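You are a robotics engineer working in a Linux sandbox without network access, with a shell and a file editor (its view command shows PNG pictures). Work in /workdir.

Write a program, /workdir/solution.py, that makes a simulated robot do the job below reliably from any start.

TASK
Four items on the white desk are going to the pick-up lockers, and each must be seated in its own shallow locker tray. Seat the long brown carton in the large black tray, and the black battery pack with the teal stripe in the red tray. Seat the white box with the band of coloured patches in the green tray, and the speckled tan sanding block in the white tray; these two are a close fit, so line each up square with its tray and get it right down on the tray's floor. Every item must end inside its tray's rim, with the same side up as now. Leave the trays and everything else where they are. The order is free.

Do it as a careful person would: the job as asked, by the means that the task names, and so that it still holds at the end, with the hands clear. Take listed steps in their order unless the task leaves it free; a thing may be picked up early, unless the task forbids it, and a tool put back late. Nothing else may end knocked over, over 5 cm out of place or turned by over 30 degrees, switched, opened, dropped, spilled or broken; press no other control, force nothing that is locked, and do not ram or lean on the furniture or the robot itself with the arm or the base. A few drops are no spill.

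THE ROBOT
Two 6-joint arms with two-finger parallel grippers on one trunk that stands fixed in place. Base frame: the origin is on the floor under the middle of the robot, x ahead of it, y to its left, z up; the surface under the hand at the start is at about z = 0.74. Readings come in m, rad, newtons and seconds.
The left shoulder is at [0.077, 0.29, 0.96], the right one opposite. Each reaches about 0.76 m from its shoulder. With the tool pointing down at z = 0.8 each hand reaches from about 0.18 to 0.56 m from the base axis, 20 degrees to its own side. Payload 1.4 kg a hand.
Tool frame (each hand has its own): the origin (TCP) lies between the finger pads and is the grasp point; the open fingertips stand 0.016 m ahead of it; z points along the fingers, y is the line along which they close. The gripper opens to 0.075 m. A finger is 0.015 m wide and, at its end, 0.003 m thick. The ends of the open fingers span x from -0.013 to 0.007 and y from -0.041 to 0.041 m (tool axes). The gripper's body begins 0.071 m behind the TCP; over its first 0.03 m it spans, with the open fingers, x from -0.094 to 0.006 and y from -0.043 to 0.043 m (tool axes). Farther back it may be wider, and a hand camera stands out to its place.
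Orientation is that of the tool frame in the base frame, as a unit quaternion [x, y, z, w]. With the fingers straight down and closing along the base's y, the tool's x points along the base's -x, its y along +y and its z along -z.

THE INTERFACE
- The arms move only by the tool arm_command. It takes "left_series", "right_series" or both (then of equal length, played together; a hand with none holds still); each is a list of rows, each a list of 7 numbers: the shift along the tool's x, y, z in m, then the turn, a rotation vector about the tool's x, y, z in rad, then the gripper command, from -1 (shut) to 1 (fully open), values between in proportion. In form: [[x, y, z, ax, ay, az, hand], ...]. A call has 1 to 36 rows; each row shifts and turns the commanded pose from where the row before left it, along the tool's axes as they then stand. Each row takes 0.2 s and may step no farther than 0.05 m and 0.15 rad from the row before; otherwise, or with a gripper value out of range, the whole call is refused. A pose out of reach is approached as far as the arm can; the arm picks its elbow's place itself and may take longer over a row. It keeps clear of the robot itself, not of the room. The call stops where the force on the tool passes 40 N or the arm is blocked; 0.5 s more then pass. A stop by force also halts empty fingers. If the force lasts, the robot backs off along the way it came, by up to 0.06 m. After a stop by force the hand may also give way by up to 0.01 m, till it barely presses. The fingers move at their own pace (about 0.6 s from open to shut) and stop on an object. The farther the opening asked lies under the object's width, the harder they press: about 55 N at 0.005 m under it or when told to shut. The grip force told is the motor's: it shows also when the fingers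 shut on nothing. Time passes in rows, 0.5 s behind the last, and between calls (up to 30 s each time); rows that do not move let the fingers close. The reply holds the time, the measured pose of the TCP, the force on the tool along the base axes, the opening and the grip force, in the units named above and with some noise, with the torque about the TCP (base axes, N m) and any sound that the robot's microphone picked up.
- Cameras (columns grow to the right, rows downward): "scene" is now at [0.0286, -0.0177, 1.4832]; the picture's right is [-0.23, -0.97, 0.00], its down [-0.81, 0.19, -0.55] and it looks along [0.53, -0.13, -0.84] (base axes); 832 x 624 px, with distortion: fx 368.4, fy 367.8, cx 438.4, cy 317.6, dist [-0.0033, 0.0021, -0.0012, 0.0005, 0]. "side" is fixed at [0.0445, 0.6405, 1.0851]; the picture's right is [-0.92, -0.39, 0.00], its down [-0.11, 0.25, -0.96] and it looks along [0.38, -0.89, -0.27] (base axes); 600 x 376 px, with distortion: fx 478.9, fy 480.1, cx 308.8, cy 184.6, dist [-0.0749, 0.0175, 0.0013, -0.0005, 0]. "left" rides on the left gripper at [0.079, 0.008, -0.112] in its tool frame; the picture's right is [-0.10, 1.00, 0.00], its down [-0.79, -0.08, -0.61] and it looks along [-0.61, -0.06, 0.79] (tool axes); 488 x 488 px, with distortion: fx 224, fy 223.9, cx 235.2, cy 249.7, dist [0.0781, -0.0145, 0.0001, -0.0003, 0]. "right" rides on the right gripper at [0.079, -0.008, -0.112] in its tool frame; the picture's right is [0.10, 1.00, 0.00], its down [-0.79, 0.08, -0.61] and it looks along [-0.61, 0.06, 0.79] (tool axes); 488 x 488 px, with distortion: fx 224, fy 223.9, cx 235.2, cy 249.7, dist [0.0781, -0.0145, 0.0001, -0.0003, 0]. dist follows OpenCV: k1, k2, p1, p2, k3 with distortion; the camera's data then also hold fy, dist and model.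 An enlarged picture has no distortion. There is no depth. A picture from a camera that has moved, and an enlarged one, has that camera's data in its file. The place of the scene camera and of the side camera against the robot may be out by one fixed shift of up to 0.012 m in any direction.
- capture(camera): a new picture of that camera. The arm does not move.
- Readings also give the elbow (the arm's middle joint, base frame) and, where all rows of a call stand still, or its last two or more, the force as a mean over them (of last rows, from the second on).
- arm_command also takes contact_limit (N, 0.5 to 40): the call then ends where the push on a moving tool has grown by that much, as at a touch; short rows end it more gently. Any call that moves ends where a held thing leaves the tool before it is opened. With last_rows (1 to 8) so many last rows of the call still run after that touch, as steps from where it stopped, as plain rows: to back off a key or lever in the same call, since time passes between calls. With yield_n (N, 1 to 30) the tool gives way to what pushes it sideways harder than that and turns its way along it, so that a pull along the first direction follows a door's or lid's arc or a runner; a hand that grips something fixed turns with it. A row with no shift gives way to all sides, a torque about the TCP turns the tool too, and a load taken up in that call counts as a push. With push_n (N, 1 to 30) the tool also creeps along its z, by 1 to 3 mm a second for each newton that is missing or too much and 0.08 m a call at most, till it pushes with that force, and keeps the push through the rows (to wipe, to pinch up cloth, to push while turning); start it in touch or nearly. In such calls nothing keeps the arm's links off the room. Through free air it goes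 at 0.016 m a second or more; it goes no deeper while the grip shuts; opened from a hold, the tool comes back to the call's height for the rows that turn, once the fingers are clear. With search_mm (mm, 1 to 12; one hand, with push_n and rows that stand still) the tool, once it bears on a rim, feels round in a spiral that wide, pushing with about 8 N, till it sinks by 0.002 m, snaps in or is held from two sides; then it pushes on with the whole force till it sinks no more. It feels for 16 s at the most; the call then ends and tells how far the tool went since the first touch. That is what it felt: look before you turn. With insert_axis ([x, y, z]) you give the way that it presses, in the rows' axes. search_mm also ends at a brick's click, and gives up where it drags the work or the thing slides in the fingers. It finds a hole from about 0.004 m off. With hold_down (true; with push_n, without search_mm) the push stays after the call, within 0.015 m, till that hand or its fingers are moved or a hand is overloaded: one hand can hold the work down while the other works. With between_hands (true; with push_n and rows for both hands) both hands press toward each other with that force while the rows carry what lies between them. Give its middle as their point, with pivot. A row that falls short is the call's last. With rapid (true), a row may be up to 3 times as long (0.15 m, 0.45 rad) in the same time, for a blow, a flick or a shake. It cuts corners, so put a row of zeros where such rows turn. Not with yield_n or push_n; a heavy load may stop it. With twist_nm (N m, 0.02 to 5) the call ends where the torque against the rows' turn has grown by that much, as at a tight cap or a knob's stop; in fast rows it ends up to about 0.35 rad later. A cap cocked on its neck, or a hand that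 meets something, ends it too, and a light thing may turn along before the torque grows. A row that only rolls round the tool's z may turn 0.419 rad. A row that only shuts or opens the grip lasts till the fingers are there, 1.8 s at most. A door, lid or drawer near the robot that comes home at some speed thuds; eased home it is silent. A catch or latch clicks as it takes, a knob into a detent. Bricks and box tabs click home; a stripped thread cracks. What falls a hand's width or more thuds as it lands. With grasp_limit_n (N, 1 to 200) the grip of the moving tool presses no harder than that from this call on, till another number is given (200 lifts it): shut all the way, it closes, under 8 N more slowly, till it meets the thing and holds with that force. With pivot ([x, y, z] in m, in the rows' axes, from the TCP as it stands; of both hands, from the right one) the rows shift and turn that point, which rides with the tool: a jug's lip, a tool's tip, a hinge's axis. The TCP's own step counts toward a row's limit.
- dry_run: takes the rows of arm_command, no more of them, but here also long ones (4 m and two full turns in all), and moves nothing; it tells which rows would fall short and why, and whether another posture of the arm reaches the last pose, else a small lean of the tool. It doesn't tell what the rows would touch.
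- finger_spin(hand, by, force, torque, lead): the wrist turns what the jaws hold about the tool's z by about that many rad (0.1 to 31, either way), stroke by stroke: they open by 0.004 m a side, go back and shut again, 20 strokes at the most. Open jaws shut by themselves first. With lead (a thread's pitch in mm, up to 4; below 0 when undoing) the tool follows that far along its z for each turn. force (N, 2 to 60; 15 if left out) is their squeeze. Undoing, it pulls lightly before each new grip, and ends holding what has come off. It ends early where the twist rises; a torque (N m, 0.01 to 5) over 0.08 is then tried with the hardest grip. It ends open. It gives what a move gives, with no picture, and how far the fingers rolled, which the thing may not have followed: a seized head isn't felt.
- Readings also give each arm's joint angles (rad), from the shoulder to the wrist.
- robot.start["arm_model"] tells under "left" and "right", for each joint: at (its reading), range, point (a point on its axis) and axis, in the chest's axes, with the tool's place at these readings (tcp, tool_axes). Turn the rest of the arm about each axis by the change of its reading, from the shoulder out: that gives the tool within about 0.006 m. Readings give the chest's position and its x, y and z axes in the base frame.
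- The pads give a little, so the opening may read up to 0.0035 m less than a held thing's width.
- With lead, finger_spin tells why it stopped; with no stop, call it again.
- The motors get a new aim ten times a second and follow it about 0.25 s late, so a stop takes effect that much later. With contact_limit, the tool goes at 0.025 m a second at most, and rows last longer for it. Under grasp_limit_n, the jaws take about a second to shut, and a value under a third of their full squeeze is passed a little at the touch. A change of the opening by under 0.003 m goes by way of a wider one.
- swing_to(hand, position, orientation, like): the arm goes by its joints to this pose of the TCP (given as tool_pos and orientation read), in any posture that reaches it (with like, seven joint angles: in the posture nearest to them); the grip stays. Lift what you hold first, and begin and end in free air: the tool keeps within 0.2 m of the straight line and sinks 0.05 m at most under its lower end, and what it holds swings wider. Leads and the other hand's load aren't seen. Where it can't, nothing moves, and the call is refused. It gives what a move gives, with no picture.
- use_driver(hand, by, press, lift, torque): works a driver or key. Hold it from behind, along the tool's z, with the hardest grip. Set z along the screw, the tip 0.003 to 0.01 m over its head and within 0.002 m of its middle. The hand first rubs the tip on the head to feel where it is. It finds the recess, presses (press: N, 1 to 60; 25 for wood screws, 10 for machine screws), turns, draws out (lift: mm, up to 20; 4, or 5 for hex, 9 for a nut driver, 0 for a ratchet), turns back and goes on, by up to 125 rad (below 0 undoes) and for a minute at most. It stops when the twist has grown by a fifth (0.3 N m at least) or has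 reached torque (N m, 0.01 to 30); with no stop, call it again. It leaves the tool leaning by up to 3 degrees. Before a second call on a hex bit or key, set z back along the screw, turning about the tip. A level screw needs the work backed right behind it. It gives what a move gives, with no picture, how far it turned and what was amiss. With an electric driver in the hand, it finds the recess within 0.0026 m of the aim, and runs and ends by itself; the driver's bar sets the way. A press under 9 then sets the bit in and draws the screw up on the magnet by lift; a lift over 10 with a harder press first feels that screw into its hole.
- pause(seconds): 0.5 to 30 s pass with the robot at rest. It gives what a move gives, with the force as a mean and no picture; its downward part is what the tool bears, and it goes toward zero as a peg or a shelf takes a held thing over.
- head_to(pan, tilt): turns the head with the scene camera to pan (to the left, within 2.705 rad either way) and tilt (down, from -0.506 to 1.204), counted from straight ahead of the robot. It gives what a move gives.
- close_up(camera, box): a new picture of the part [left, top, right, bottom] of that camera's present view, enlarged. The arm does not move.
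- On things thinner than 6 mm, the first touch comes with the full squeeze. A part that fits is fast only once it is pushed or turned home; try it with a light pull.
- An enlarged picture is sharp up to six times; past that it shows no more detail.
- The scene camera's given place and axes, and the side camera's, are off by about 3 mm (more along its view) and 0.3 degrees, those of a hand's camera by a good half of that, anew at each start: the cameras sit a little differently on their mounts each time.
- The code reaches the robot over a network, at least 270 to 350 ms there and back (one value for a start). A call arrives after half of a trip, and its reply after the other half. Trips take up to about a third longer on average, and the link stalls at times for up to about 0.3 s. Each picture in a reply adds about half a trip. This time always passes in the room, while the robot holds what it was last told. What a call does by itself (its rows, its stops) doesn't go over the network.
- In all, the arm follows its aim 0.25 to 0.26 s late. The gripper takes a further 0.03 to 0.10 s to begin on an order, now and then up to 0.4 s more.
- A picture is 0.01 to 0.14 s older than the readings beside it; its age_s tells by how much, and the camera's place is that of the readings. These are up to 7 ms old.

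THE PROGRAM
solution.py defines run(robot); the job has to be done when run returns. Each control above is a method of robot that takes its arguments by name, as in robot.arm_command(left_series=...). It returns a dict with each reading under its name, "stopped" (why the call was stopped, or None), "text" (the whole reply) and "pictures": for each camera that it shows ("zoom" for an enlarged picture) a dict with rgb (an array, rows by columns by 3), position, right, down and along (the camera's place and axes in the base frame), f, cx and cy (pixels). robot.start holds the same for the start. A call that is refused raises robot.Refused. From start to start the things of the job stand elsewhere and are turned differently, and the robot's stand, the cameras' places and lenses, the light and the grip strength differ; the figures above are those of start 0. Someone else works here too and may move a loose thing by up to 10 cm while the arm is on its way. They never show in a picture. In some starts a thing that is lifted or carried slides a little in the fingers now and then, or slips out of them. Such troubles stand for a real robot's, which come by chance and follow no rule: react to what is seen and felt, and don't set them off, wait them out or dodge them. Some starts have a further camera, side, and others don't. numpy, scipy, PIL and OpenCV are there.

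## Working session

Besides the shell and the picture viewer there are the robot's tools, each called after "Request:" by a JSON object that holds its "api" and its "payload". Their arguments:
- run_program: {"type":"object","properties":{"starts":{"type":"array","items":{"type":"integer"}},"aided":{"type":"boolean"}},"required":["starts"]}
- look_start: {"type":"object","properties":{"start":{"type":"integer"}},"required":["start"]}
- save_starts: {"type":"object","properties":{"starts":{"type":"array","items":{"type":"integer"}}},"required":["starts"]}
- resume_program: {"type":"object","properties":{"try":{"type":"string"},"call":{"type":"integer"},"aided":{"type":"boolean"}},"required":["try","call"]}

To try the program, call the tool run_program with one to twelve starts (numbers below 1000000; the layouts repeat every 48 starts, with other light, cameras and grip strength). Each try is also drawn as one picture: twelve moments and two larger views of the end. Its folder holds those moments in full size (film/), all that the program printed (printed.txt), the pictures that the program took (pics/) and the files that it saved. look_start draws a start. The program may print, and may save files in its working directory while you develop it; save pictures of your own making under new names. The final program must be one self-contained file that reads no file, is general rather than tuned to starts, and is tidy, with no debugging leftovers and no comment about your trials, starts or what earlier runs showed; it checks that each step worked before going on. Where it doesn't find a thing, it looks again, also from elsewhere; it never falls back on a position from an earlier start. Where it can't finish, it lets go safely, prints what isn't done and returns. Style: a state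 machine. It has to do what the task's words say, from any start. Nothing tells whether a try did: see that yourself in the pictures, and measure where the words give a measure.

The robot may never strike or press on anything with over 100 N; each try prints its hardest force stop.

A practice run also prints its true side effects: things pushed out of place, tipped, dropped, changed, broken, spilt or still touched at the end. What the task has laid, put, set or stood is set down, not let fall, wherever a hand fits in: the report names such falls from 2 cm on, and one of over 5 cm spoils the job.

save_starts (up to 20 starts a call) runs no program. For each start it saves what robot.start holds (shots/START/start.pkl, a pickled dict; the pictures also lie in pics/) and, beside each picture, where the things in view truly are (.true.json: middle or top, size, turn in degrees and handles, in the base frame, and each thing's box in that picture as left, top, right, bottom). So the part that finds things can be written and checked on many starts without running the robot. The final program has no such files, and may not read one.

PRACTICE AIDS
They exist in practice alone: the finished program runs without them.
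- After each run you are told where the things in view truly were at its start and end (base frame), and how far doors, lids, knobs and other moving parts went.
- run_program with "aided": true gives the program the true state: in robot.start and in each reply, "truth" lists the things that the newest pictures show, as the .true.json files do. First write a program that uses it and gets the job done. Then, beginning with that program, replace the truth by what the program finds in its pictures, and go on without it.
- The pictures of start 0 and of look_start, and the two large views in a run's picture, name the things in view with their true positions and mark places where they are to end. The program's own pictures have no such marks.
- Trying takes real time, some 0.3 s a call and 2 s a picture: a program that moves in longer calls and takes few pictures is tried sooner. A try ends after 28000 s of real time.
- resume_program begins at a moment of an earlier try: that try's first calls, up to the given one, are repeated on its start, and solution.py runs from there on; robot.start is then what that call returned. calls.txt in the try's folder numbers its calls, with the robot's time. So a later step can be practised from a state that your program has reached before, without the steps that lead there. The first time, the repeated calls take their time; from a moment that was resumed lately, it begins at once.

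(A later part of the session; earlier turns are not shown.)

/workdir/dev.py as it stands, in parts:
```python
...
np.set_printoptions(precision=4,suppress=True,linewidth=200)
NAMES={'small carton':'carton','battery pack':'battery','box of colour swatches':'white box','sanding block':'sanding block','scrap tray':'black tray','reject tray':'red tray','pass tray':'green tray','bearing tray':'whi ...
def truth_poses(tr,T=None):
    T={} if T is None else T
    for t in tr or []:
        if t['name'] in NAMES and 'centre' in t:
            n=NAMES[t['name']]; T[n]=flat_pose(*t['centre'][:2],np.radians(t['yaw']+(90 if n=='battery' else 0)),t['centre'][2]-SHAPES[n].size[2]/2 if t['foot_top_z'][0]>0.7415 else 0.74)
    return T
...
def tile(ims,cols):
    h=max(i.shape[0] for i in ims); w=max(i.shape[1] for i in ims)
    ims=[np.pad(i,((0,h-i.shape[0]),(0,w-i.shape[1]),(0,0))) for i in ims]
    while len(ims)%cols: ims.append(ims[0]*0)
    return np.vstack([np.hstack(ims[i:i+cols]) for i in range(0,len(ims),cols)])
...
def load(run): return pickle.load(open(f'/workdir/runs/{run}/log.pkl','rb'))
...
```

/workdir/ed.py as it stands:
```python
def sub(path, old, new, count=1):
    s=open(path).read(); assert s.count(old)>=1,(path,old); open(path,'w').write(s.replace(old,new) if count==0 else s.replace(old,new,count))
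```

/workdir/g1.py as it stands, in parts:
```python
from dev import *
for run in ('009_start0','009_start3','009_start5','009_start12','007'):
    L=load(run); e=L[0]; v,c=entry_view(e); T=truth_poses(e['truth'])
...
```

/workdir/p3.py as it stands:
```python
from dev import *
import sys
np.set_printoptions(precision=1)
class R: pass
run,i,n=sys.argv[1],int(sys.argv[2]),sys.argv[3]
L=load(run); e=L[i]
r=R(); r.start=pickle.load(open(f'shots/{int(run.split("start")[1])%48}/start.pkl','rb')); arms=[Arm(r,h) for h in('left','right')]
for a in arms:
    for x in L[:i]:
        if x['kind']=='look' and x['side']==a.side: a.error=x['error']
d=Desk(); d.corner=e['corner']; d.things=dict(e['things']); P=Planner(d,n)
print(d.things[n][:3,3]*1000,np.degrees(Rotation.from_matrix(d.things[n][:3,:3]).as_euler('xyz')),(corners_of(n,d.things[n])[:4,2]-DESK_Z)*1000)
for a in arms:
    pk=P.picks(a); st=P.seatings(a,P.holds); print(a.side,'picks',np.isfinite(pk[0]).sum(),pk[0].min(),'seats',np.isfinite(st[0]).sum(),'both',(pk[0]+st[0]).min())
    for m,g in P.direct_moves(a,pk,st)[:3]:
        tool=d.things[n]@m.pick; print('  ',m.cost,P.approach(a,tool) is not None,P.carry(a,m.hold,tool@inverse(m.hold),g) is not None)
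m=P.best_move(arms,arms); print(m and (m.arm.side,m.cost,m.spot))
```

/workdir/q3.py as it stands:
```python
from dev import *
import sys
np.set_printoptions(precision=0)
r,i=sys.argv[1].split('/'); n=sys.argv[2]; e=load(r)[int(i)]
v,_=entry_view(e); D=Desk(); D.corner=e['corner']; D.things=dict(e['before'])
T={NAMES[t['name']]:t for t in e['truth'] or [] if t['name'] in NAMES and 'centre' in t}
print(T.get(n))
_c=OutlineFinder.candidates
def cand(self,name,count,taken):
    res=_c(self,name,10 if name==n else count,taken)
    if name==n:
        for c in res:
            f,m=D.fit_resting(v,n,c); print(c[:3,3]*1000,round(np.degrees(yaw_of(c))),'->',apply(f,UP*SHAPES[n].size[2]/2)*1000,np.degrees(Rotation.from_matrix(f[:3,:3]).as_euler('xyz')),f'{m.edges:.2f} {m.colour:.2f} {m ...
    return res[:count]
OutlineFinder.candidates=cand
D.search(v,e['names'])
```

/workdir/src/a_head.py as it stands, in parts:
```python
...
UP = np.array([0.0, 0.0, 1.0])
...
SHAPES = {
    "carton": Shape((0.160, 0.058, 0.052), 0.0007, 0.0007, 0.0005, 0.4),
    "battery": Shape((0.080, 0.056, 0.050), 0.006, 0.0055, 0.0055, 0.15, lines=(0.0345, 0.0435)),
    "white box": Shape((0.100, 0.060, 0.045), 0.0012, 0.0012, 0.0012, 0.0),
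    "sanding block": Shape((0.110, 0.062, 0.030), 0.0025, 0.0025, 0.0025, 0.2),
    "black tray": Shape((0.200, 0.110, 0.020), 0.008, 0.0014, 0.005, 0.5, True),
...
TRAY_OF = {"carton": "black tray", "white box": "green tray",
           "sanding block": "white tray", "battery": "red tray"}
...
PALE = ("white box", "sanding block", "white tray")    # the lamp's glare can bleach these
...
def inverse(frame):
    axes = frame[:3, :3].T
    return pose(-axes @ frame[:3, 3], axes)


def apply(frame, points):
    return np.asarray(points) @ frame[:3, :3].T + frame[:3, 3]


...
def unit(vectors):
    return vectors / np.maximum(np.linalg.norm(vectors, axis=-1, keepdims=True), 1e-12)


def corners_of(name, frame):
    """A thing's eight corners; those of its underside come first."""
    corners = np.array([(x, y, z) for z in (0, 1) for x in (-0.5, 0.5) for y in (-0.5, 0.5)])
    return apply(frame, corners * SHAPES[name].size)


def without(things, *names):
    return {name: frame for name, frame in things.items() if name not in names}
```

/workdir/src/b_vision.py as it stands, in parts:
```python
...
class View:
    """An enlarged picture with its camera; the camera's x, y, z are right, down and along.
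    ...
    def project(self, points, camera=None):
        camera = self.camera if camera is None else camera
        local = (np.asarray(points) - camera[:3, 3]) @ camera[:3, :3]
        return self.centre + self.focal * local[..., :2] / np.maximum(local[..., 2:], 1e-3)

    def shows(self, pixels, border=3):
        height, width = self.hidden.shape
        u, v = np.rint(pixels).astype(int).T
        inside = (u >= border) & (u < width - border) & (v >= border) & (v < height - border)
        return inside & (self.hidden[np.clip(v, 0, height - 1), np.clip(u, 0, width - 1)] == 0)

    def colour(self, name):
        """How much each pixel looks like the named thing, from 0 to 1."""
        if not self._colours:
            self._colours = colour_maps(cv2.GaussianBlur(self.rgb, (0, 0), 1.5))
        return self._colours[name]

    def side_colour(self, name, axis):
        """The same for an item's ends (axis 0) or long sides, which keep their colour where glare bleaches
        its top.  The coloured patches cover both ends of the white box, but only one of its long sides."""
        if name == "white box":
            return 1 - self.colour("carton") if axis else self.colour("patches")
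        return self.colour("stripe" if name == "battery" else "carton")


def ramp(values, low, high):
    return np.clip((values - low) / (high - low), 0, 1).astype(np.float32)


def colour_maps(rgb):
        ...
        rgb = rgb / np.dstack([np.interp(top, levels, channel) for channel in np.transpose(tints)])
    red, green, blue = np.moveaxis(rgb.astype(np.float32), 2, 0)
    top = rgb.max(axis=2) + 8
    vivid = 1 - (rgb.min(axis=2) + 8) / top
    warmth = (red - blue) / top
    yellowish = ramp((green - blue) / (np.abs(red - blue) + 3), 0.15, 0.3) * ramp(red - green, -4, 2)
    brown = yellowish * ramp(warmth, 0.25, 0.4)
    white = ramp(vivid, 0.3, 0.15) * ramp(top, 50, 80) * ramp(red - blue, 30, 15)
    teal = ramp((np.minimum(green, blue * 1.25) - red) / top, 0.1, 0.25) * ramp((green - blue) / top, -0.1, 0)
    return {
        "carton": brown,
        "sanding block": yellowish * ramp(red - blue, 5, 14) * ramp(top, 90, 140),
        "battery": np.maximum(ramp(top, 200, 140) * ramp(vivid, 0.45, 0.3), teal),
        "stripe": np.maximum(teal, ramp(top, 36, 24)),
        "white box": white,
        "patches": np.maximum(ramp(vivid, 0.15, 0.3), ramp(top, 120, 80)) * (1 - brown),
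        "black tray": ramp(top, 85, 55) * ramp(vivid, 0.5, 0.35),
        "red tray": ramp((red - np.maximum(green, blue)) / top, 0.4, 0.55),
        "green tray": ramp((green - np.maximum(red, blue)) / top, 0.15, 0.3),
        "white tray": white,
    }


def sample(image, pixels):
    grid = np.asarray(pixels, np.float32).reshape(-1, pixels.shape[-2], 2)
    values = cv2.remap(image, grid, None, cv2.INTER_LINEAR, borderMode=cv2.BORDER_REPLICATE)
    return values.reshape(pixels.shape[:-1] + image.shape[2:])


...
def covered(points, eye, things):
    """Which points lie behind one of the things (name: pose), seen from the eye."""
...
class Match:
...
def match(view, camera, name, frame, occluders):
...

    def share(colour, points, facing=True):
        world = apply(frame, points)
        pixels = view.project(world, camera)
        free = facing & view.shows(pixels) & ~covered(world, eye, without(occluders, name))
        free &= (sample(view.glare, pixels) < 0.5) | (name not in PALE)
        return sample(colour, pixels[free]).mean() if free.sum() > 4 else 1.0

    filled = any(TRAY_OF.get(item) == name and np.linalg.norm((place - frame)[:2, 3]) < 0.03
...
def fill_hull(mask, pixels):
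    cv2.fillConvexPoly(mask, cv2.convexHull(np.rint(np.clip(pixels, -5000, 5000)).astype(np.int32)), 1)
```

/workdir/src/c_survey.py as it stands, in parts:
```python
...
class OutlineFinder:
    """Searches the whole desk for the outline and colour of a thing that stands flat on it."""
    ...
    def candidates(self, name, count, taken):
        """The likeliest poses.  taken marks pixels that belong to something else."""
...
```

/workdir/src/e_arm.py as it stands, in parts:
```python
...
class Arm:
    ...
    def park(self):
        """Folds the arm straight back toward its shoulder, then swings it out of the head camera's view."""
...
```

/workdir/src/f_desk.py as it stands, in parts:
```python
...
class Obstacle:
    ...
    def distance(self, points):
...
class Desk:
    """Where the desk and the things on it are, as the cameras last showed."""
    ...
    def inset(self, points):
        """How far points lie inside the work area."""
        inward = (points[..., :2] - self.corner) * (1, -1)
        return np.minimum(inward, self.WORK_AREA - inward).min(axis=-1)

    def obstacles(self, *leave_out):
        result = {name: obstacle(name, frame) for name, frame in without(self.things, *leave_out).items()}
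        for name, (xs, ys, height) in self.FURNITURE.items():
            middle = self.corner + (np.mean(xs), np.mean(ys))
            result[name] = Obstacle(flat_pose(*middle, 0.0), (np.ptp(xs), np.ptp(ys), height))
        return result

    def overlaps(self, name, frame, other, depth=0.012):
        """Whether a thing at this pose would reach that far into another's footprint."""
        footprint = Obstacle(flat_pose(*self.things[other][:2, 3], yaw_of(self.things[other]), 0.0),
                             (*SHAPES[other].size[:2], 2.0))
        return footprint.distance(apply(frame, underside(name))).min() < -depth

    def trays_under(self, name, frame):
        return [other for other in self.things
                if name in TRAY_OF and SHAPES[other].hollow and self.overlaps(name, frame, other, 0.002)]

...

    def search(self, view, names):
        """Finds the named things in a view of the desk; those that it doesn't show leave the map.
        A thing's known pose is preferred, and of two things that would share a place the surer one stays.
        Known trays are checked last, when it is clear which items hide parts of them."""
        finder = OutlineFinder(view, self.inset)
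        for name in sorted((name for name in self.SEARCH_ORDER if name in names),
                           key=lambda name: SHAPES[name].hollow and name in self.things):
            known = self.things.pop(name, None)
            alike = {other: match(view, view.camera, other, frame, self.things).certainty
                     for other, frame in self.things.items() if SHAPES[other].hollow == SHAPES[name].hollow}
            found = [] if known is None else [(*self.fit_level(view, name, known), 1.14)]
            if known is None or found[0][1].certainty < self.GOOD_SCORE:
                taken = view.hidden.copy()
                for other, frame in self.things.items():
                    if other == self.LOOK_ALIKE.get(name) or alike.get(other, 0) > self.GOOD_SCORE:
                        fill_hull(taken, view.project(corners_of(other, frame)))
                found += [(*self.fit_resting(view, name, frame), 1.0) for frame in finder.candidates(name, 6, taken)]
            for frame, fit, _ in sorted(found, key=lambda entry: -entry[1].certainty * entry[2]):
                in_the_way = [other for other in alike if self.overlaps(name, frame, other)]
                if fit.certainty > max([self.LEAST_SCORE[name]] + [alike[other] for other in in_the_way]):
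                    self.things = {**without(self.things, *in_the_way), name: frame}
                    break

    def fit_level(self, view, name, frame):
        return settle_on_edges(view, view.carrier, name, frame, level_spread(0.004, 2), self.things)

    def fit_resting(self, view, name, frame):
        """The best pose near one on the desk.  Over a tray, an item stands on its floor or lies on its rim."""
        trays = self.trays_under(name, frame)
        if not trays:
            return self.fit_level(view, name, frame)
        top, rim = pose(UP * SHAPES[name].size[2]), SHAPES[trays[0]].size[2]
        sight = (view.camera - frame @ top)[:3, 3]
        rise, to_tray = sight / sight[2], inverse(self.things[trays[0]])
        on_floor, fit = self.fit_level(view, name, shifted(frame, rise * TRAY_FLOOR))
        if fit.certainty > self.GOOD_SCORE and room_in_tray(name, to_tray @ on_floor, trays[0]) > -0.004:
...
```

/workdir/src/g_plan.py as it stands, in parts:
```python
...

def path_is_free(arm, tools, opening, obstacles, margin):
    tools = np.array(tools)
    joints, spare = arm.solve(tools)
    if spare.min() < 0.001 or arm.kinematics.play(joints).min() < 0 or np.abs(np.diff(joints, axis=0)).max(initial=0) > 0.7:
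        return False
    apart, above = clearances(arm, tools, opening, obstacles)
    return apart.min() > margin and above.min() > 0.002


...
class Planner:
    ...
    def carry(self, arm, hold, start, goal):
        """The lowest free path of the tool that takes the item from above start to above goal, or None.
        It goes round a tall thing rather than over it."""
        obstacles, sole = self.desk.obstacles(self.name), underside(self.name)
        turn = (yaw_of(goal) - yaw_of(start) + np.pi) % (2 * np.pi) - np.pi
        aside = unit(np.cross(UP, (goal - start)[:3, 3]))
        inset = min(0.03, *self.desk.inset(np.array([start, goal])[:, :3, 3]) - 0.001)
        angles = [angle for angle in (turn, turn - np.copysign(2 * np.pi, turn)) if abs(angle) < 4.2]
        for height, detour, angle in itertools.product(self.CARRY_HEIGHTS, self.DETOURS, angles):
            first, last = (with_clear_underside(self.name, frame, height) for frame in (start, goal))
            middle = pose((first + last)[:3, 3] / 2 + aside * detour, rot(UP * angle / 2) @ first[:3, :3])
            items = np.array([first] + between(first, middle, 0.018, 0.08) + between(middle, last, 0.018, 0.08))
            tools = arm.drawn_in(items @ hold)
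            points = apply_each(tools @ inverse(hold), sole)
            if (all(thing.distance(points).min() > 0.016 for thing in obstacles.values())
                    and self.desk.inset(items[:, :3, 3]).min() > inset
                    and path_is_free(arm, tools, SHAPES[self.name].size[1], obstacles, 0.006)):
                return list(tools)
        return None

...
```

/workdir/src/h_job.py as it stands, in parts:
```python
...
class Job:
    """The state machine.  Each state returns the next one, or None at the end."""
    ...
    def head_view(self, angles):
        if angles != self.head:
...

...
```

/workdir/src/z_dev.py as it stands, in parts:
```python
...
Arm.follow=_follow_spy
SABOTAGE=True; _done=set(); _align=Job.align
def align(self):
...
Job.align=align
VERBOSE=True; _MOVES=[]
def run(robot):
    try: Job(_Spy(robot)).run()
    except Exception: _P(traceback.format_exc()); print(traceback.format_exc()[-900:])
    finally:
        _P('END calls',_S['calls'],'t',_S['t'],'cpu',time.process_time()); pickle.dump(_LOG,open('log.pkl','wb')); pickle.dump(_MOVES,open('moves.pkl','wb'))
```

```bash
cd /workdir && export OMP_NUM_THREADS=1 OPENBLAS_NUM_THREADS=1; python q3.py 013_start7/0 'sanding block' | head -6; python q3.py 013_start18/0 'white box'| head -7; python q3.py 013_start17/0 'white box' | head -8; python q3.py 011_start8/0 battery | head -5; python q3.py 012_start16/0 battery | head -4;  python q3.py 011_start11/0 battery | head -5; python - <<'E'
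from dev import *
ims=[]
for r,n,k in (('013_start18','white box','patches'),('013_start17','white box','patches'),('011_start8','battery','stripe'),('012_start16','battery','stripe'),('011_start11','battery','stripe'),('013_start9','battery','stripe'),('013_start7','sanding block','carton'),('009_start12','battery','stripe')):
    e=load(r)[0]; v=View(e['pic']); T=truth_poses(e['truth']); c=v.project(apply(T[n],UP*0.02)).astype(int)
    for im in (v.rgb[:,:,::-1],np.dstack([v.colour(k)*255]*3)):
        im=np.pad(im.astype('uint8'),((90,90),(90,90),(0,0)))[c[1]+20:c[1]+160,c[0]+20:c[0]+160]
        im=cv2.resize(im,None,fx=2.4,fy=2.4,interpolation=cv2.INTER_CUBIC); cv2.putText(im,r[9:],(3,15),0,.5,(0,0,255),1); ims.append(im)
cv2.imwrite('v/a.png',tile(ims,4))
E
```

```text
{'name': 'sanding block', 'centre': [0.651, 0.103, 0.755], 'size': [0.11, 0.062, 0.03], 'yaw': -142.0, 'tilt': 0, 'foot_top_z': [0.74, 0.77]}
[665. 106. 740.] 38 -> [668. 105. 755.] [-0.  0. 38.] 0.70 0.02 60
[665. 108. 740.] 50 -> [668. 105. 755.] [-0.  0. 38.] 0.70 0.02 60
[670.  99. 740.] 26 -> [668. 105. 755.] [-0.  0. 38.] 0.71 0.02 60
[663.  89. 740.] 14 -> [664.  85. 755.] [ 0. -0. 13.] 0.30 0.66 39
[661. 105. 740.] 18 -> [663. 104. 755.] [-0. -0. 22.] 0.35 0.82 52
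{'name': 'box of colour swatches', 'centre': [0.47, -0.015, 0.762], 'size': [0.1, 0.06, 0.045], 'yaw': -52.0, 'tilt': 0, 'foot_top_z': [0.74, 0.785]}
[471. -10. 740.] -50 -> [472.  -9. 762.] [  0.  -0. -52.] 0.70 0.05 69
[378.  20. 740.] -78 -> [377.  20. 767.] [  0.   0. -79.] 0.42 0.99 64
[393.  46. 740.] 26 -> [385.  45. 772.] [ 2.  6. 14.] 0.35 0.67 56
[476.  20. 740.] 38 -> [476.  19. 763.] [-0. -0. 38.] 0.45 0.96 67
[289. -74. 740.] 2 -> [290. -77. 772.] [-8. -6.  0.] 0.41 0.93 50
[386.  24. 740.] -62 -> [375.  21. 772.] [  1.   3. -77.] 0.42 0.97 61
{'name': 'box of colour swatches', 'centre': [0.528, -0.002, 0.762], 'size': [0.1, 0.06, 0.045], 'yaw': -16.0, 'tilt': 0, 'foot_top_z': [0.74, 0.785]}
[514.  16. 740.] 74 -> [515.  16. 762.] [-0. -0. 73.] 0.53 0.82 64
[527.  -8. 740.] -18 -> [528.  -8. 762.] [ -0.  -0. -16.] 0.66 0.29 65
[ 314. -102.  740.] -90 -> [ 314. -103.  771.] [  7.  -7. -93.] 0.56 0.77 54
[ 313. -146.  740.] 86 -> [ 314. -146.  762.] [-0.  0. 90.] 0.40 0.81 69
[516.  12. 740.] 86 -> [516.  12. 762.] [-0. -0. 86.] 0.39 0.93 54
[504.  12. 740.] -90 -> [503.   8. 762.] [  0.   0. -92.] 0.38 0.89 60
[514.  15. 740.] 62 -> [515.  16. 763.] [-0.  0. 73.] 0.53 0.83 64
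{'name': 'battery pack', 'centre': [0.645, 0.076, 0.765], 'size': [0.056, 0.08, 0.05], 'yaw': 41.0, 'tilt': 0, 'foot_top_z': [0.74, 0.79]}
[644.  67. 740.] -50 -> [646.  71. 765.] [ -0.   0. -49.] 0.71 0.17 89
[644.  66. 740.] -38 -> [646.  71. 765.] [ -0.   0. -49.] 0.71 0.17 89
[644.  70. 740.] -62 -> [646.  71. 765.] [ -0.   0. -50.] 0.70 0.17 89
[638.  67. 740.] -74 -> [640.  65. 765.] [ -0.   0. -69.] 0.37 0.33 85
{'name': 'battery pack', 'centre': [0.693, 0.025, 0.765], 'size': [0.056, 0.08, 0.05], 'yaw': -147.0, 'tilt': 0, 'foot_top_z': [0.74, 0.79]}
[684.  12. 740.] -58 -> [685.  18. 765.] [ -0.  -0. -57.] 0.78 0.16 86
[684.  14. 740.] -46 -> [685.  18. 765.] [ -0.   0. -57.] 0.78 0.16 88
[685.  17. 740.] -70 -> [685.  18. 765.] [ -0.  -0. -57.] 0.78 0.15 86
{'name': 'battery pack', 'centre': [0.697, 0.035, 0.765], 'size': [0.056, 0.08, 0.05], 'yaw': -144.0, 'tilt': 0, 'foot_top_z': [0.74, 0.79]}
[702.  33. 740.] -54 -> [708.  33. 765.] [ -0.  -0. -54.] 0.78 0.06 89
[707.  29. 740.] -42 -> [708.  33. 765.] [  0.  -0. -54.] 0.78 0.06 89
[707.  31. 740.] -66 -> [708.  33. 765.] [  0.  -0. -55.] 0.78 0.05 89
[699.  29. 740.] -78 -> [708.  29. 765.] [ -0.  -0. -69.] 0.43 0.69 87
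```

View /workdir/v/a.png

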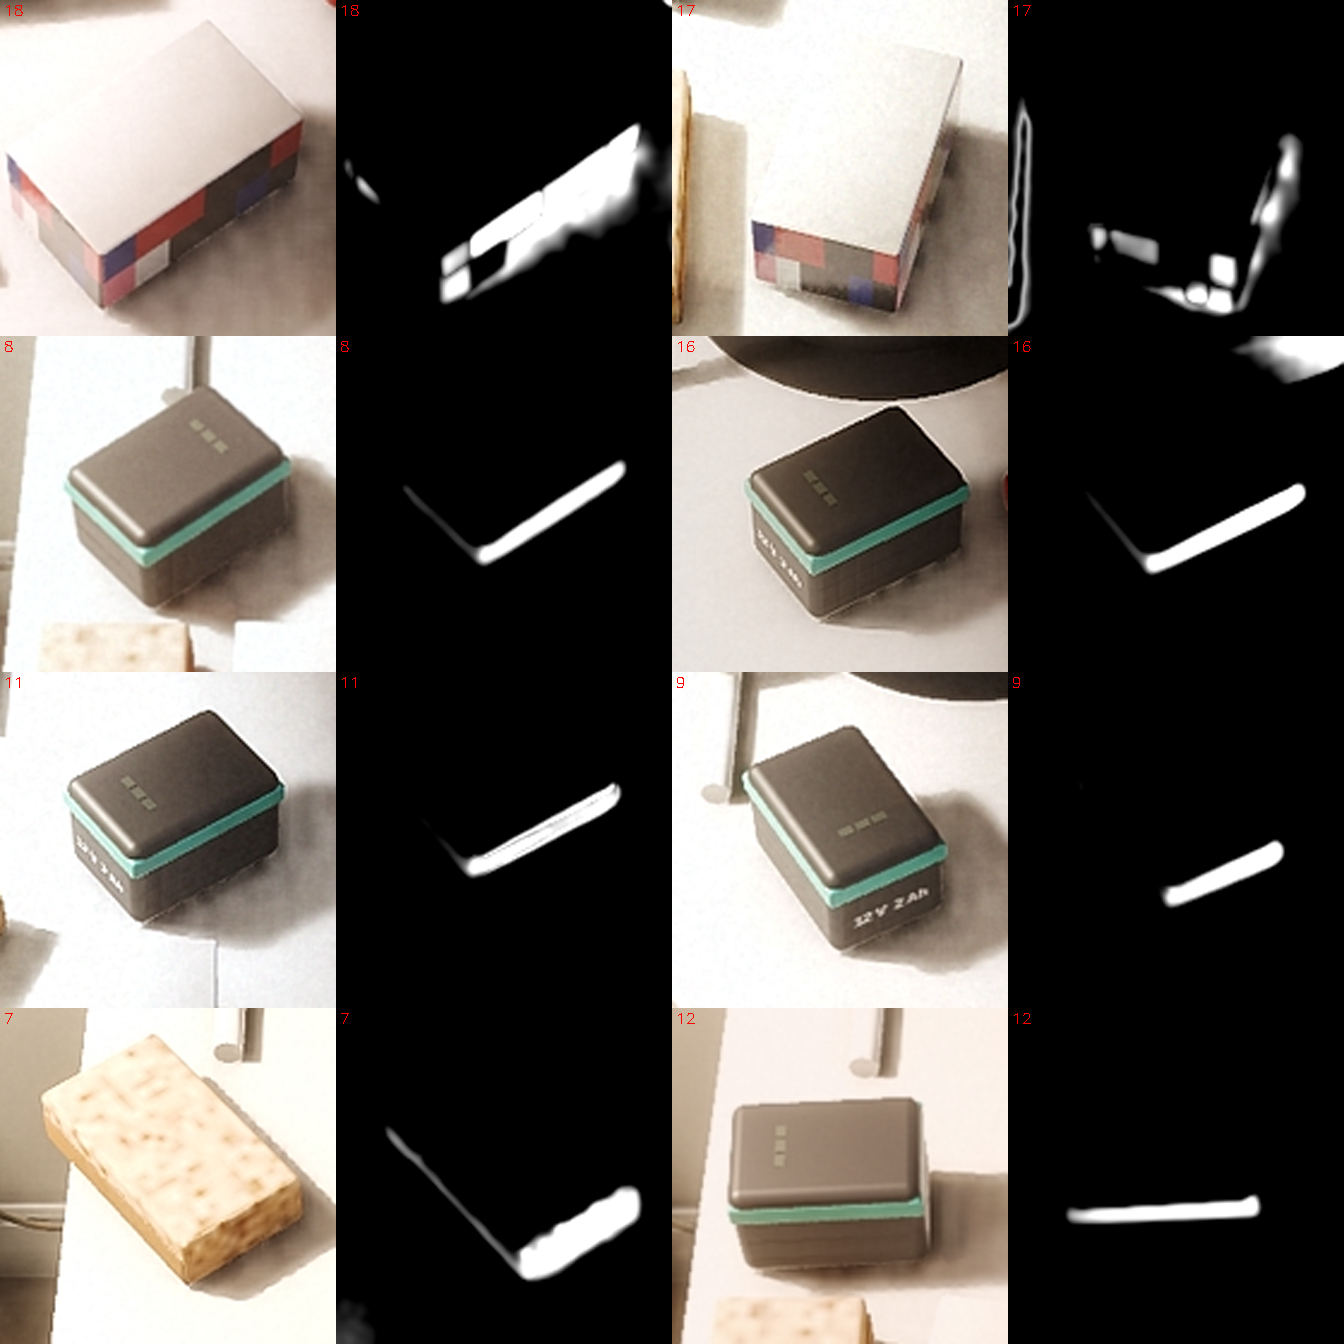

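```bash
cd /workdir && export OMP_NUM_THREADS=1 OPENBLAS_NUM_THREADS=1; python - <<'E'
from ed import sub
sub('src/b_vision.py','''        "stripe": np.maximum(teal, ramp(top, 36, 24)),
''','''        "stripe": np.maximum(ramp(teal, 0.0, 0.1), ramp(top, 36, 24)),
''')
sub('src/b_vision.py','''    teal = ramp((np.minimum(green, blue * 1.25) - red) / top, 0.1, 0.25) * ramp((green - blue) / top, -0.1, 0)
''','''    teal = (np.minimum(green, blue * 1.25) - red) / top * ramp((green - blue) / top, -0.1, 0)
    shaded = ramp(top / cv2.dilate(top, np.ones((31, 31))), 0.8, 0.6)
''')
sub('src/b_vision.py','ramp(vivid, 0.45, 0.3), teal),','ramp(vivid, 0.45, 0.3), ramp(teal, 0.1, 0.25)),')
sub('src/b_vision.py','np.maximum(ramp(vivid, 0.15, 0.3), ramp(top, 120, 80)) * (1 - brown)','np.maximum.reduce([ramp(vivid, 0.08, 0.18), ramp(top, 110, 70), shaded]) * (1 - brown)')
sub('src/b_vision.py','''    def share(colour, points, facing=True):
        world = apply(frame, points)
        pixels = view.project(world, camera)
        free = facing & view.shows(pixels) & ~covered(world, eye, without(occluders, name))
        free &= (sample(view.glare, pixels) < 0.5) | (name not in PALE)
        return sample(colour, pixels[free]).mean() if free.sum() > 4 else 1.0
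''','''    def share(values, points, weights=1.0):
        world = apply(frame, points)
        pixels = view.project(world, camera)
        weights = weights * (view.shows(pixels) & ~covered(world, eye, without(occluders, name)))
        weights *= (sample(view.glare, pixels) < 0.5) | (name not in PALE)
        return np.average(values(pixels), weights=weights) if np.count_nonzero(weights) > 4 else 1.0
''')
E
grep -n "def match" -A32 src/b_vision.py
```

```text
338:def match(view, camera, name, frame, occluders):
339-    pieces, model, eye = Pieces(view, camera, {name: frame}, occluders), MODELS[name], camera[:3, 3]
340-    if len(pieces) < 4:
341-        return Match(0.0, 0.0, 0.0)
342-    pieces.search(4)
343-    found = (pieces.strength * np.exp(-0.5 * (pieces.places / 1.3) ** 2)).max(axis=1)
344-
345-    def share(values, points, weights=1.0):
346-        world = apply(frame, points)
347-        pixels = view.project(world, camera)
348-        weights = weights * (view.shows(pixels) & ~covered(world, eye, without(occluders, name)))
349-        weights *= (sample(view.glare, pixels) < 0.5) | (name not in PALE)
350-        return np.average(values(pixels), weights=weights) if np.count_nonzero(weights) > 4 else 1.0
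351-
352-    filled = any(TRAY_OF.get(item) == name and np.linalg.norm((place - frame)[:2, 3]) < 0.03
353-                 for item, place in occluders.items())
354-    colour, weights = 1.0 if filled else share(view.colour(name), model.top), pieces.crisp
355-    if name in TRAY_OF:
356-        facing = np.sum(unit(apply(inverse(frame), eye) - model.sides) * model.side_normals, axis=1) > 0.25
357-        colour = min(colour, *(share(view.side_colour(name, axis), model.sides, facing & (model.side_normals[:, axis] != 0))
358-                               for axis in (0, 1)))
359-        bleached = np.minimum(*(sample(view.glare, pieces.pixels + way * pieces.normal) for way in (-4, 4)))
360-        weights = weights * (1 - 0.65 * bleached)
361-    return Match(float(np.average(found, weights=weights)), float(colour), float(weights.sum()))
362-
363-
364-def settle_on_edges(view, carrier, name, frame, deviation, occluders):
365-    """The best pose of one thing near the given one, and how well it fits."""
366-    camera = carrier @ view.mount
367-    guess = Guess(seek_thing(view, camera, name, frame, deviation, occluders), 2 * deviation, frame)
368-    fit_edges(view, Guess(carrier, FIXED), {name: guess}, occluders)
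369-    return guess.pose, match(view, camera, name, guess.pose, occluders)
370-
```

```bash
cd /workdir && export OMP_NUM_THREADS=1 OPENBLAS_NUM_THREADS=1; python - <<'E'
s=open('src/b_vision.py').read()
a=s.index('    def share(values, points, weights=1.0):'); b=s.index('        bleached = np.minimum')
s=s[:a]+'''    def share(colour, points, weights):
        world = apply(frame, points)
        weights = weights * (view.shows(view.project(world, camera)) & ~covered(world, eye, without(occluders, name)))
        return np.average(colour, weights=weights) if np.count_nonzero(weights) > 4 else 1.0

    top, sides = (view.project(apply(frame, points), camera) for points in (model.top, model.sides))
    filled = any(TRAY_OF.get(item) == name and np.linalg.norm((place - frame)[:2, 3]) < 0.03
                 for item, place in occluders.items())
    unbleached = (sample(view.glare, top) < 0.5) | (name not in PALE)
    colour, weights = 1.0 if filled else share(sample(view.colour(name), top), model.top, unbleached), pieces.crisp
    if name in TRAY_OF:
        facing = np.sum(unit(apply(inverse(frame), eye) - model.sides) * model.side_normals, axis=1)
        found_colour = np.where(model.side_normals[:, 0], *(sample(view.side_colour(name, axis), sides) for axis in (0, 1)))
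        colour = min(colour, share(found_colour, model.sides, np.maximum(facing - 0.2, 0)))
'''+s[b:]
open('src/b_vision.py','w').write(s)
E
python sv.py '0*' 1
```

```text
014_start62/0  caon:0.78 bary:0.77 whox:0.69 sack:0.65 blay:0.52 reay:0.62 gray:0.69 whay:0.62
014_start52/0  caon:0.56 bary:0.76 whox:0.71 sack:0.71 blay:0.54 reay:0.64 gray:0.65 whay:0.74
014_start50/0  caon:0.75 bary:0.81 whox:0.71 sack:0.64 blay:0.47 reay:0.66 gray:0.64 whay:0.56
014_start48/0  caon:0.74 bary:0.76 whox:0.72 sack:0.65 blay:0.48 reay:0.63 gray:0.62 whay:0.66
013_start9/0   caon:0.70 bary:0.76 whox:0.73 sack:0.65 blay:0.57 reay:0.69 gray:0.68 whay:0.62
013_start7/0   caon:0.71 bary:0.75 whox:0.70 sack:0.71 blay:0.55 reay:0.60 gray:0.63 whay:0.62
013_start19/0  caon:0.72 bary:0.76 whox:0.72 sack:0.65 blay:0.51 reay:0.65 gray:0.65 whay:0.66
013_start18/0  caon:0.70 bary:0.74 whox:0.70 sack:0.61 blay:0.46 reay:0.67 gray:0.62 whay:0.62
013_start17/0  caon:0.75 bary:0.76 whox:0.66 sack:0.64 blay:0.56 reay:0.66 gray:0.68 whay:0.73
013_start15/0  caon:0.74 bary:0.68(c0.5) whox:0.64 sack:0.57 blay:0.47 reay:0.66 gray:0.63 whay:0.71
013_start14/0  caon:0.74 bary:0.73 whox:0.69 sack:0.70 blay:0.50 reay:0.64 gray:0.66 whay:0.63
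013_start1/0   caon:0.68 bary:0.78 whox:0.66 sack:0.55 blay:0.54 reay:0.63 gray:0.66 whay:0.63
012_start6/0   caon:0.74 bary:0.69 whox:0.74 sack:0.63 blay:0.52 reay:0.59 gray:0.55 whay:0.61
012_start4/0   caon:0.61 bary:0.77 whox:0.72 sack:0.63 blay:0.54 reay:0.67 gray:0.66 whay:0.73
012_start2/0   caon:0.79 bary:0.81 whox:0.71 sack:0.65 blay:0.54 reay:0.69 gray:0.68 whay:0.60
012_start16/0  caon:0.76 bary:0.79 whox:0.74 sack:0.64 blay:0.52 reay:0.65 gray:0.68 whay:0.64
012_start13/0  caon:0.74 bary:0.74 whox:0.64 sack:0.71 blay:0.48 reay:0.62 gray:0.63 whay:0.61
011_start8/0   caon:0.68 bary:0.71 whox:0.77 sack:0.57 blay:0.49 reay:0.61 gray:0.59 whay:0.59
011_start11/0  caon:0.79 bary:0.78 whox:0.68 sack:0.62 blay:0.56 reay:0.66 gray:0.65 whay:0.59
011_start10/0  caon:0.65 bary:0.78 whox:0.70 sack:0.62 blay:0.49 reay:0.58 gray:0.64 whay:0.64
009_start5/0   caon:0.73 bary:0.76 whox:0.76 sack:0.62 blay:0.56 reay:0.65 gray:0.62 whay:0.68
009_start3/0   caon:0.74 bary:0.70 whox:0.69 sack:0.59 blay:0.57 reay:0.66 gray:0.67 whay:0.65
009_start12/0  caon:0.71 bary:0.68(c0.6) whox:0.72 sack:0.57 blay:0.55 reay:0.62 gray:0.66 whay:0.58
009_start0/0   caon:0.78 bary:0.77 whox:0.75 sack:0.62 blay:0.46 reay:0.64 gray:0.61 whay:0.68
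```

```bash
cd /workdir && export OMP_NUM_THREADS=1 OPENBLAS_NUM_THREADS=1; python - <<'E'
from ed import sub
s=open('src/f_desk.py').read()
a=s.index('    def search(self, view, names):'); b=s.index('    def fit_level(')
s=s[:a]+'''    def search(self, view, names):
        """Finds the named things in a view of the desk; those that it doesn't show leave the map.
        Known trays are checked last, when it is clear which items hide parts of them."""
        finder = OutlineFinder(view, self.inset)
        for name in sorted((name for name in self.SEARCH_ORDER if name in names),
                           key=lambda name: SHAPES[name].hollow and name in self.things):
            self.search_for(view, finder, name)

    def search_for(self, view, finder, name):
        """A thing's known pose is preferred, and of two things that would share a place the surer one stays."""
        known, hollow = self.things.pop(name, None), SHAPES[name].hollow
        alike = {other: match(view, view.camera, other, frame, self.things).certainty
                 for other, frame in self.things.items() if SHAPES[other].hollow == hollow}
        found, still_there = [], 0.0
        if known is not None:
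            frame, fit = self.fit_level(view, name, known)
            still_there = fit.certainty
            found.append((1.14 * still_there, still_there, frame))
        if still_there < self.GOOD_SCORE:
            taken = view.hidden.copy()
            for other, frame in self.things.items():
                if other == self.LOOK_ALIKE.get(name) or alike.get(other, 0) > self.GOOD_SCORE:
                    fill_hull(taken, view.project(corners_of(other, frame)))
            for candidate in finder.candidates(name, 6, taken):
                frame, fit = self.fit_resting(view, name, candidate)
                found.append((fit.certainty * (0.88 if self.trays_under(name, frame) else 1.0), fit.certainty, frame))
        for _, certainty, frame in sorted(found, key=lambda entry: -entry[0]):
            in_the_way = [other for other in alike if self.overlaps(name, frame, other)]
            if certainty > max([self.LEAST_SCORE[name]] + [alike[other] for other in in_the_way]):
                self.things = {**without(self.things, *in_the_way), name: frame}
                return
        if hollow and still_there > self.LEAST_SCORE[name] / 2:
            self.things[name] = known

'''+s[b:]
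open('src/f_desk.py','w').write(s)
sub('src/g_plan.py','''def path_is_free(arm, tools, opening, obstacles, margin):''','''def keeps_off(distances, obstacles, margin):
    """Whether a way keeps a margin from all obstacles (second axis).  Where it begins or ends
    closer to the furniture, it is enough that it gets no closer than that."""
    ends = np.where([name in Desk.FURNITURE for name in obstacles], distances[[0, -1]].min(axis=0) - 0.001, margin)
    return np.all(distances > np.clip(ends, 0.0, margin))


def path_is_free(arm, tools, opening, obstacles, margin):''')
sub('src/g_plan.py','return apart.min() > margin and above.min() > 0.002','return keeps_off(apart, obstacles, margin) and above.min() > 0.002')
sub('src/g_plan.py','''            if (all(thing.distance(points).min() > 0.016 for thing in obstacles.values())
                    and self.desk.inset(items[:, :3, 3]).min() > inset
''','''            apart = np.stack([thing.distance(points).min(axis=1) for thing in obstacles.values()], axis=1)
            if (keeps_off(apart, obstacles, 0.016) and self.desk.inset(items[:, :3, 3]).min() > inset
''')
E
python p3.py 014_start48 54 carton | tail -9; python rs2.py '014*' | cut -c1-200 | head -30; python p1.py
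```

```text
left picks 241 10.297378990942498 seats 105 both 25.757516625278903
   25.757516625278903 True True
   26.073026793466966 True True
   26.845099481256014 True True
right picks 204 3.3697785687672783 seats 272 both 5.9863705796716475
   5.9863705796716475 True True
   6.043154408633766 True True
   6.236215944062569 True True
('right', np.float64(5.9863705796716475), None)
014_start48/10 2s white box:0.77 [-1.  0.  2.] tilt 13
014_start48/32 3s sanding block:0.68 [0. 2. 0.] tilt 7
014_start48/54 3s carton:0.74 [ 0. -1.  1.] tilt 21
014_start48/68 3s carton:0.74 [ 0. -1.  1.] tilt 21 battery:0.60 [ 0. -0.  0.] tilt 14
014_start48/69 2s battery:NONE red tray:NONE(not in view)
014_start48/70 1s red tray:NONE(not in view)
014_start48/74 3s carton:0.74 [ 1. -1.  1.] tilt 21 battery:0.60 [ 1. -2. -1.] tilt 13
014_start48/75 2s battery:NONE red tray:NONE(not in view)
014_start48/76 2s battery:NONE red tray:NONE(not in view)
014_start48/95 2s carton:0.74 [ 1. -2. -1.] tilt 21
014_start48/108 2s carton:0.73 [ 2. -3. -2.] tilt 22
014_start50/17 3s white box:0.58 [ 1. -3. -7.] tilt 0
014_start50/40 3s sanding block:0.79 [-6. -1.  7.] tilt 10
014_start50/64 3s carton:0.73 [-1. -1.  1.] tilt 5
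014_start50/65 1s black tray:NONE
014_start50/66 1s black tray:NONE
014_start50/72 2s carton:0.59 [ 0. -2. -3.] tilt 4 black tray:0.31 [ 43. -43.  -0.] tilt 0
014_start50/95 3s battery:0.78 [ 4. -0. -2.] tilt 13
014_start50/96 2s battery:NONE red tray:NONE(not in view)
014_start50/97 1s red tray:NONE(not in view)
014_start50/108 4s battery:NONE red tray:NONE(not in view)
014_start50/109 2s battery:NONE black tray:0.36 [  0. -21.   0.] tilt 0 red tray:NONE(not in view)
014_start50/110 1s red tray:NONE(not in view)
014_start50/114 4s battery:0.77 [ 4. -0. -1.] tilt 13 black tray:0.37 [  0. -21.   0.] tilt 0
014_start50/115 1s red tray:NONE(not in view)
014_start50/116 1s red tray:NONE(not in view)
014_start50/118 4s battery:NONE white box:0.83 [-7. -0. 14.] tilt 1 black tray:0.37 [  1. -21.   0.] tilt 0 red tray:NONE(not in view)
014_start50/119 1s red tray:NONE(not in view) green tray:NONE(not in view)
014_start50/120 1s red tray:NONE(not in view) green tray:NONE(not in view)
014_start50/122 3s battery:NONE black tray:0.37 [  1. -21.   0.] tilt 0 red tray:NONE(not in view) green tray:NONE(not in view)
 0 e box: r20/0/s0/r68 c3 | block: l15/0/s0/r67 c3 | arton: r10/0/s0/r144 c3 | ttery: r50/-15/s0/r27 c5 |  3s
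 1 e box: l30/-9/s0/r55 c3 | block: l15/0/s0/r71 c3 | arton: r35/-15/s0/r219 c3 | ttery: l55/-15/s7/r24 c9 |  3s
 2 e box: l40/-19/s7/r32 c6 | block: l25/-10/s0/r49 c3 | arton: r15/0/s0/r118 c4 | ttery: r55/-30/s0/r16 c9 |  3s
 3 e box: l30/-19/s0/r130 c4 | block: l25/0/s0/r70 c3 | arton: r25/0/s0/r143 c2 | ttery: l55/-23/s0/r45 c7 |  3s
 4 e box: r25/0/s0/r46 c3 | block: l30/-10/s0/r49 c3 | arton: r15/0/s0/r164 c2 | ttery: l55/-23/s0/r61 c9 |  4s
 5 e box: l45/-9/s0/r41 c5 | block: l40/-10/s0/r37 c5 | arton: r15/0/s0/r158 c2 | ttery: r55/-30/s10/r6 c17 |  3s
 6 e box: r15/-9/s0/r59 c5 | block: l5/0/s0/r56 c4 | arton: r10/0/s0/r165 c2 | ttery: r50/-8/s0/r27 c5 |  3s
 7 e box: r25/0/s0/r57 c5 | block: l55/-10/s7/r27 c9 | arton: r10/0/s0/r119 c3 | ttery: r45/-30/s20/r15 c24 |  4s
 8 e box: r35/-9/s0/r34 c4 | block: l20/0/s0/r69 c3 | arton: r35/-15/s0/r170 c3 | ttery: l50/-8/s0/r54 c16 > r40/-8/s0/r134 c3 |  4s
 9 e box: l25/9/s0/r50 c4 | block: l20/0/s0/r53 c3 | arton: r15/0/s0/r136 c2 | ttery: r55/-23/s0/r10 c12 |  3s
10 e box: r30/-9/s0/r49 c3 | block: l20/10/s7/r23 c6 | arton: r10/0/s0/r150 c3 | ttery: l50/-23/s0/r27 c17 > r30/-8/s0/r102 c3 |  4s
11 e box: l30/-19/s0/r62 c4 | block: l30/-10/s0/r50 c4 | arton: r15/0/s0/r77 c4 | ttery: l55/-23/s7/r21 c24 > r40/8/s0/r164 c9 |  4s
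12 e box: l20/0/s0/r65 c4 | block: l20/0/s0/r88 c3 | arton: r15/0/s0/r108 c3 | ttery: l50/30/s10/r17 c24 > r45/-8/s0/r113 c4 |  4s
13 e box: l15/0/s0/r58 c3 | block: l20/0/s0/r67 c3 | arton: r5/0/s0/r151 c4 | ttery: r40/-8/s0/r30 c4 |  3s
14 e box: l25/0/s0/r78 c2 | block: l30/-10/s0/r51 c4 | arton: r15/0/s0/r165 c4 | ttery: l55/-30/s0/r77 c8 |  3s
15 e box: r15/0/s0/r51 c3 | block: l15/0/s0/r104 c2 | arton: r30/0/s0/r231 c5 | ttery: r45/-8/s7/r20 c11 |  4s
16 e box: l30/-9/s0/r95 c5 | block: l10/0/s0/r62 c3 | arton: r10/0/s0/r125 c4 | ttery: l55/-23/s7/r18 c20 > r45/-8/s0/r99 c5 |  4s
17 e box: l30/-9/s0/r64 c3 | block: l20/0/s0/r69 c2 | arton: r10/0/s0/r140 c2 | ttery: l55/-30/s0/r90 c18 |  3s
18 e box: r5/0/s0/r34 c3 | block: l15/0/s0/r83 c3 | arton: r25/-15/s0/r241 c4 | ttery: r50/-15/s16/r18 c12 |  4s
19 e box: r20/0/s0/r55 c3 | block: l-15/0/s10/r9 c13 | arton: r0/15/s0/r127 c3 | ttery: l55/-30/s0/r18 c19 > r30/-8/s0/r69 c3 |  5s
```

```bash
cd /workdir && cp -r src src_v5 && python - <<'E'
from ed import sub
sub('src/z_dev.py','SABOTAGE=True','SABOTAGE=False')
sub('src/z_dev.py','''VERBOSE=True; _MOVES=[]
''','''VERBOSE=True; _MOVES=[]
SURVEY_ONLY=True
if SURVEY_ONLY:
    def _survey_only(self):
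        for arm in self.arms: arm.park()
        for angles in self.HEAD_VIEWS[:2]:
            v=self.head_view(angles)
            _LOG.append(dict(kind='search',call=_S['calls'],pic=_S['pic'],truth=_S['truth'],before={},things={},corner=None,names=list(SHAPES),camera=v.camera,mount=v.mount))
    Job.run=_survey_only
''')
E
./build.sh
```

```text
1845 solution.py
```

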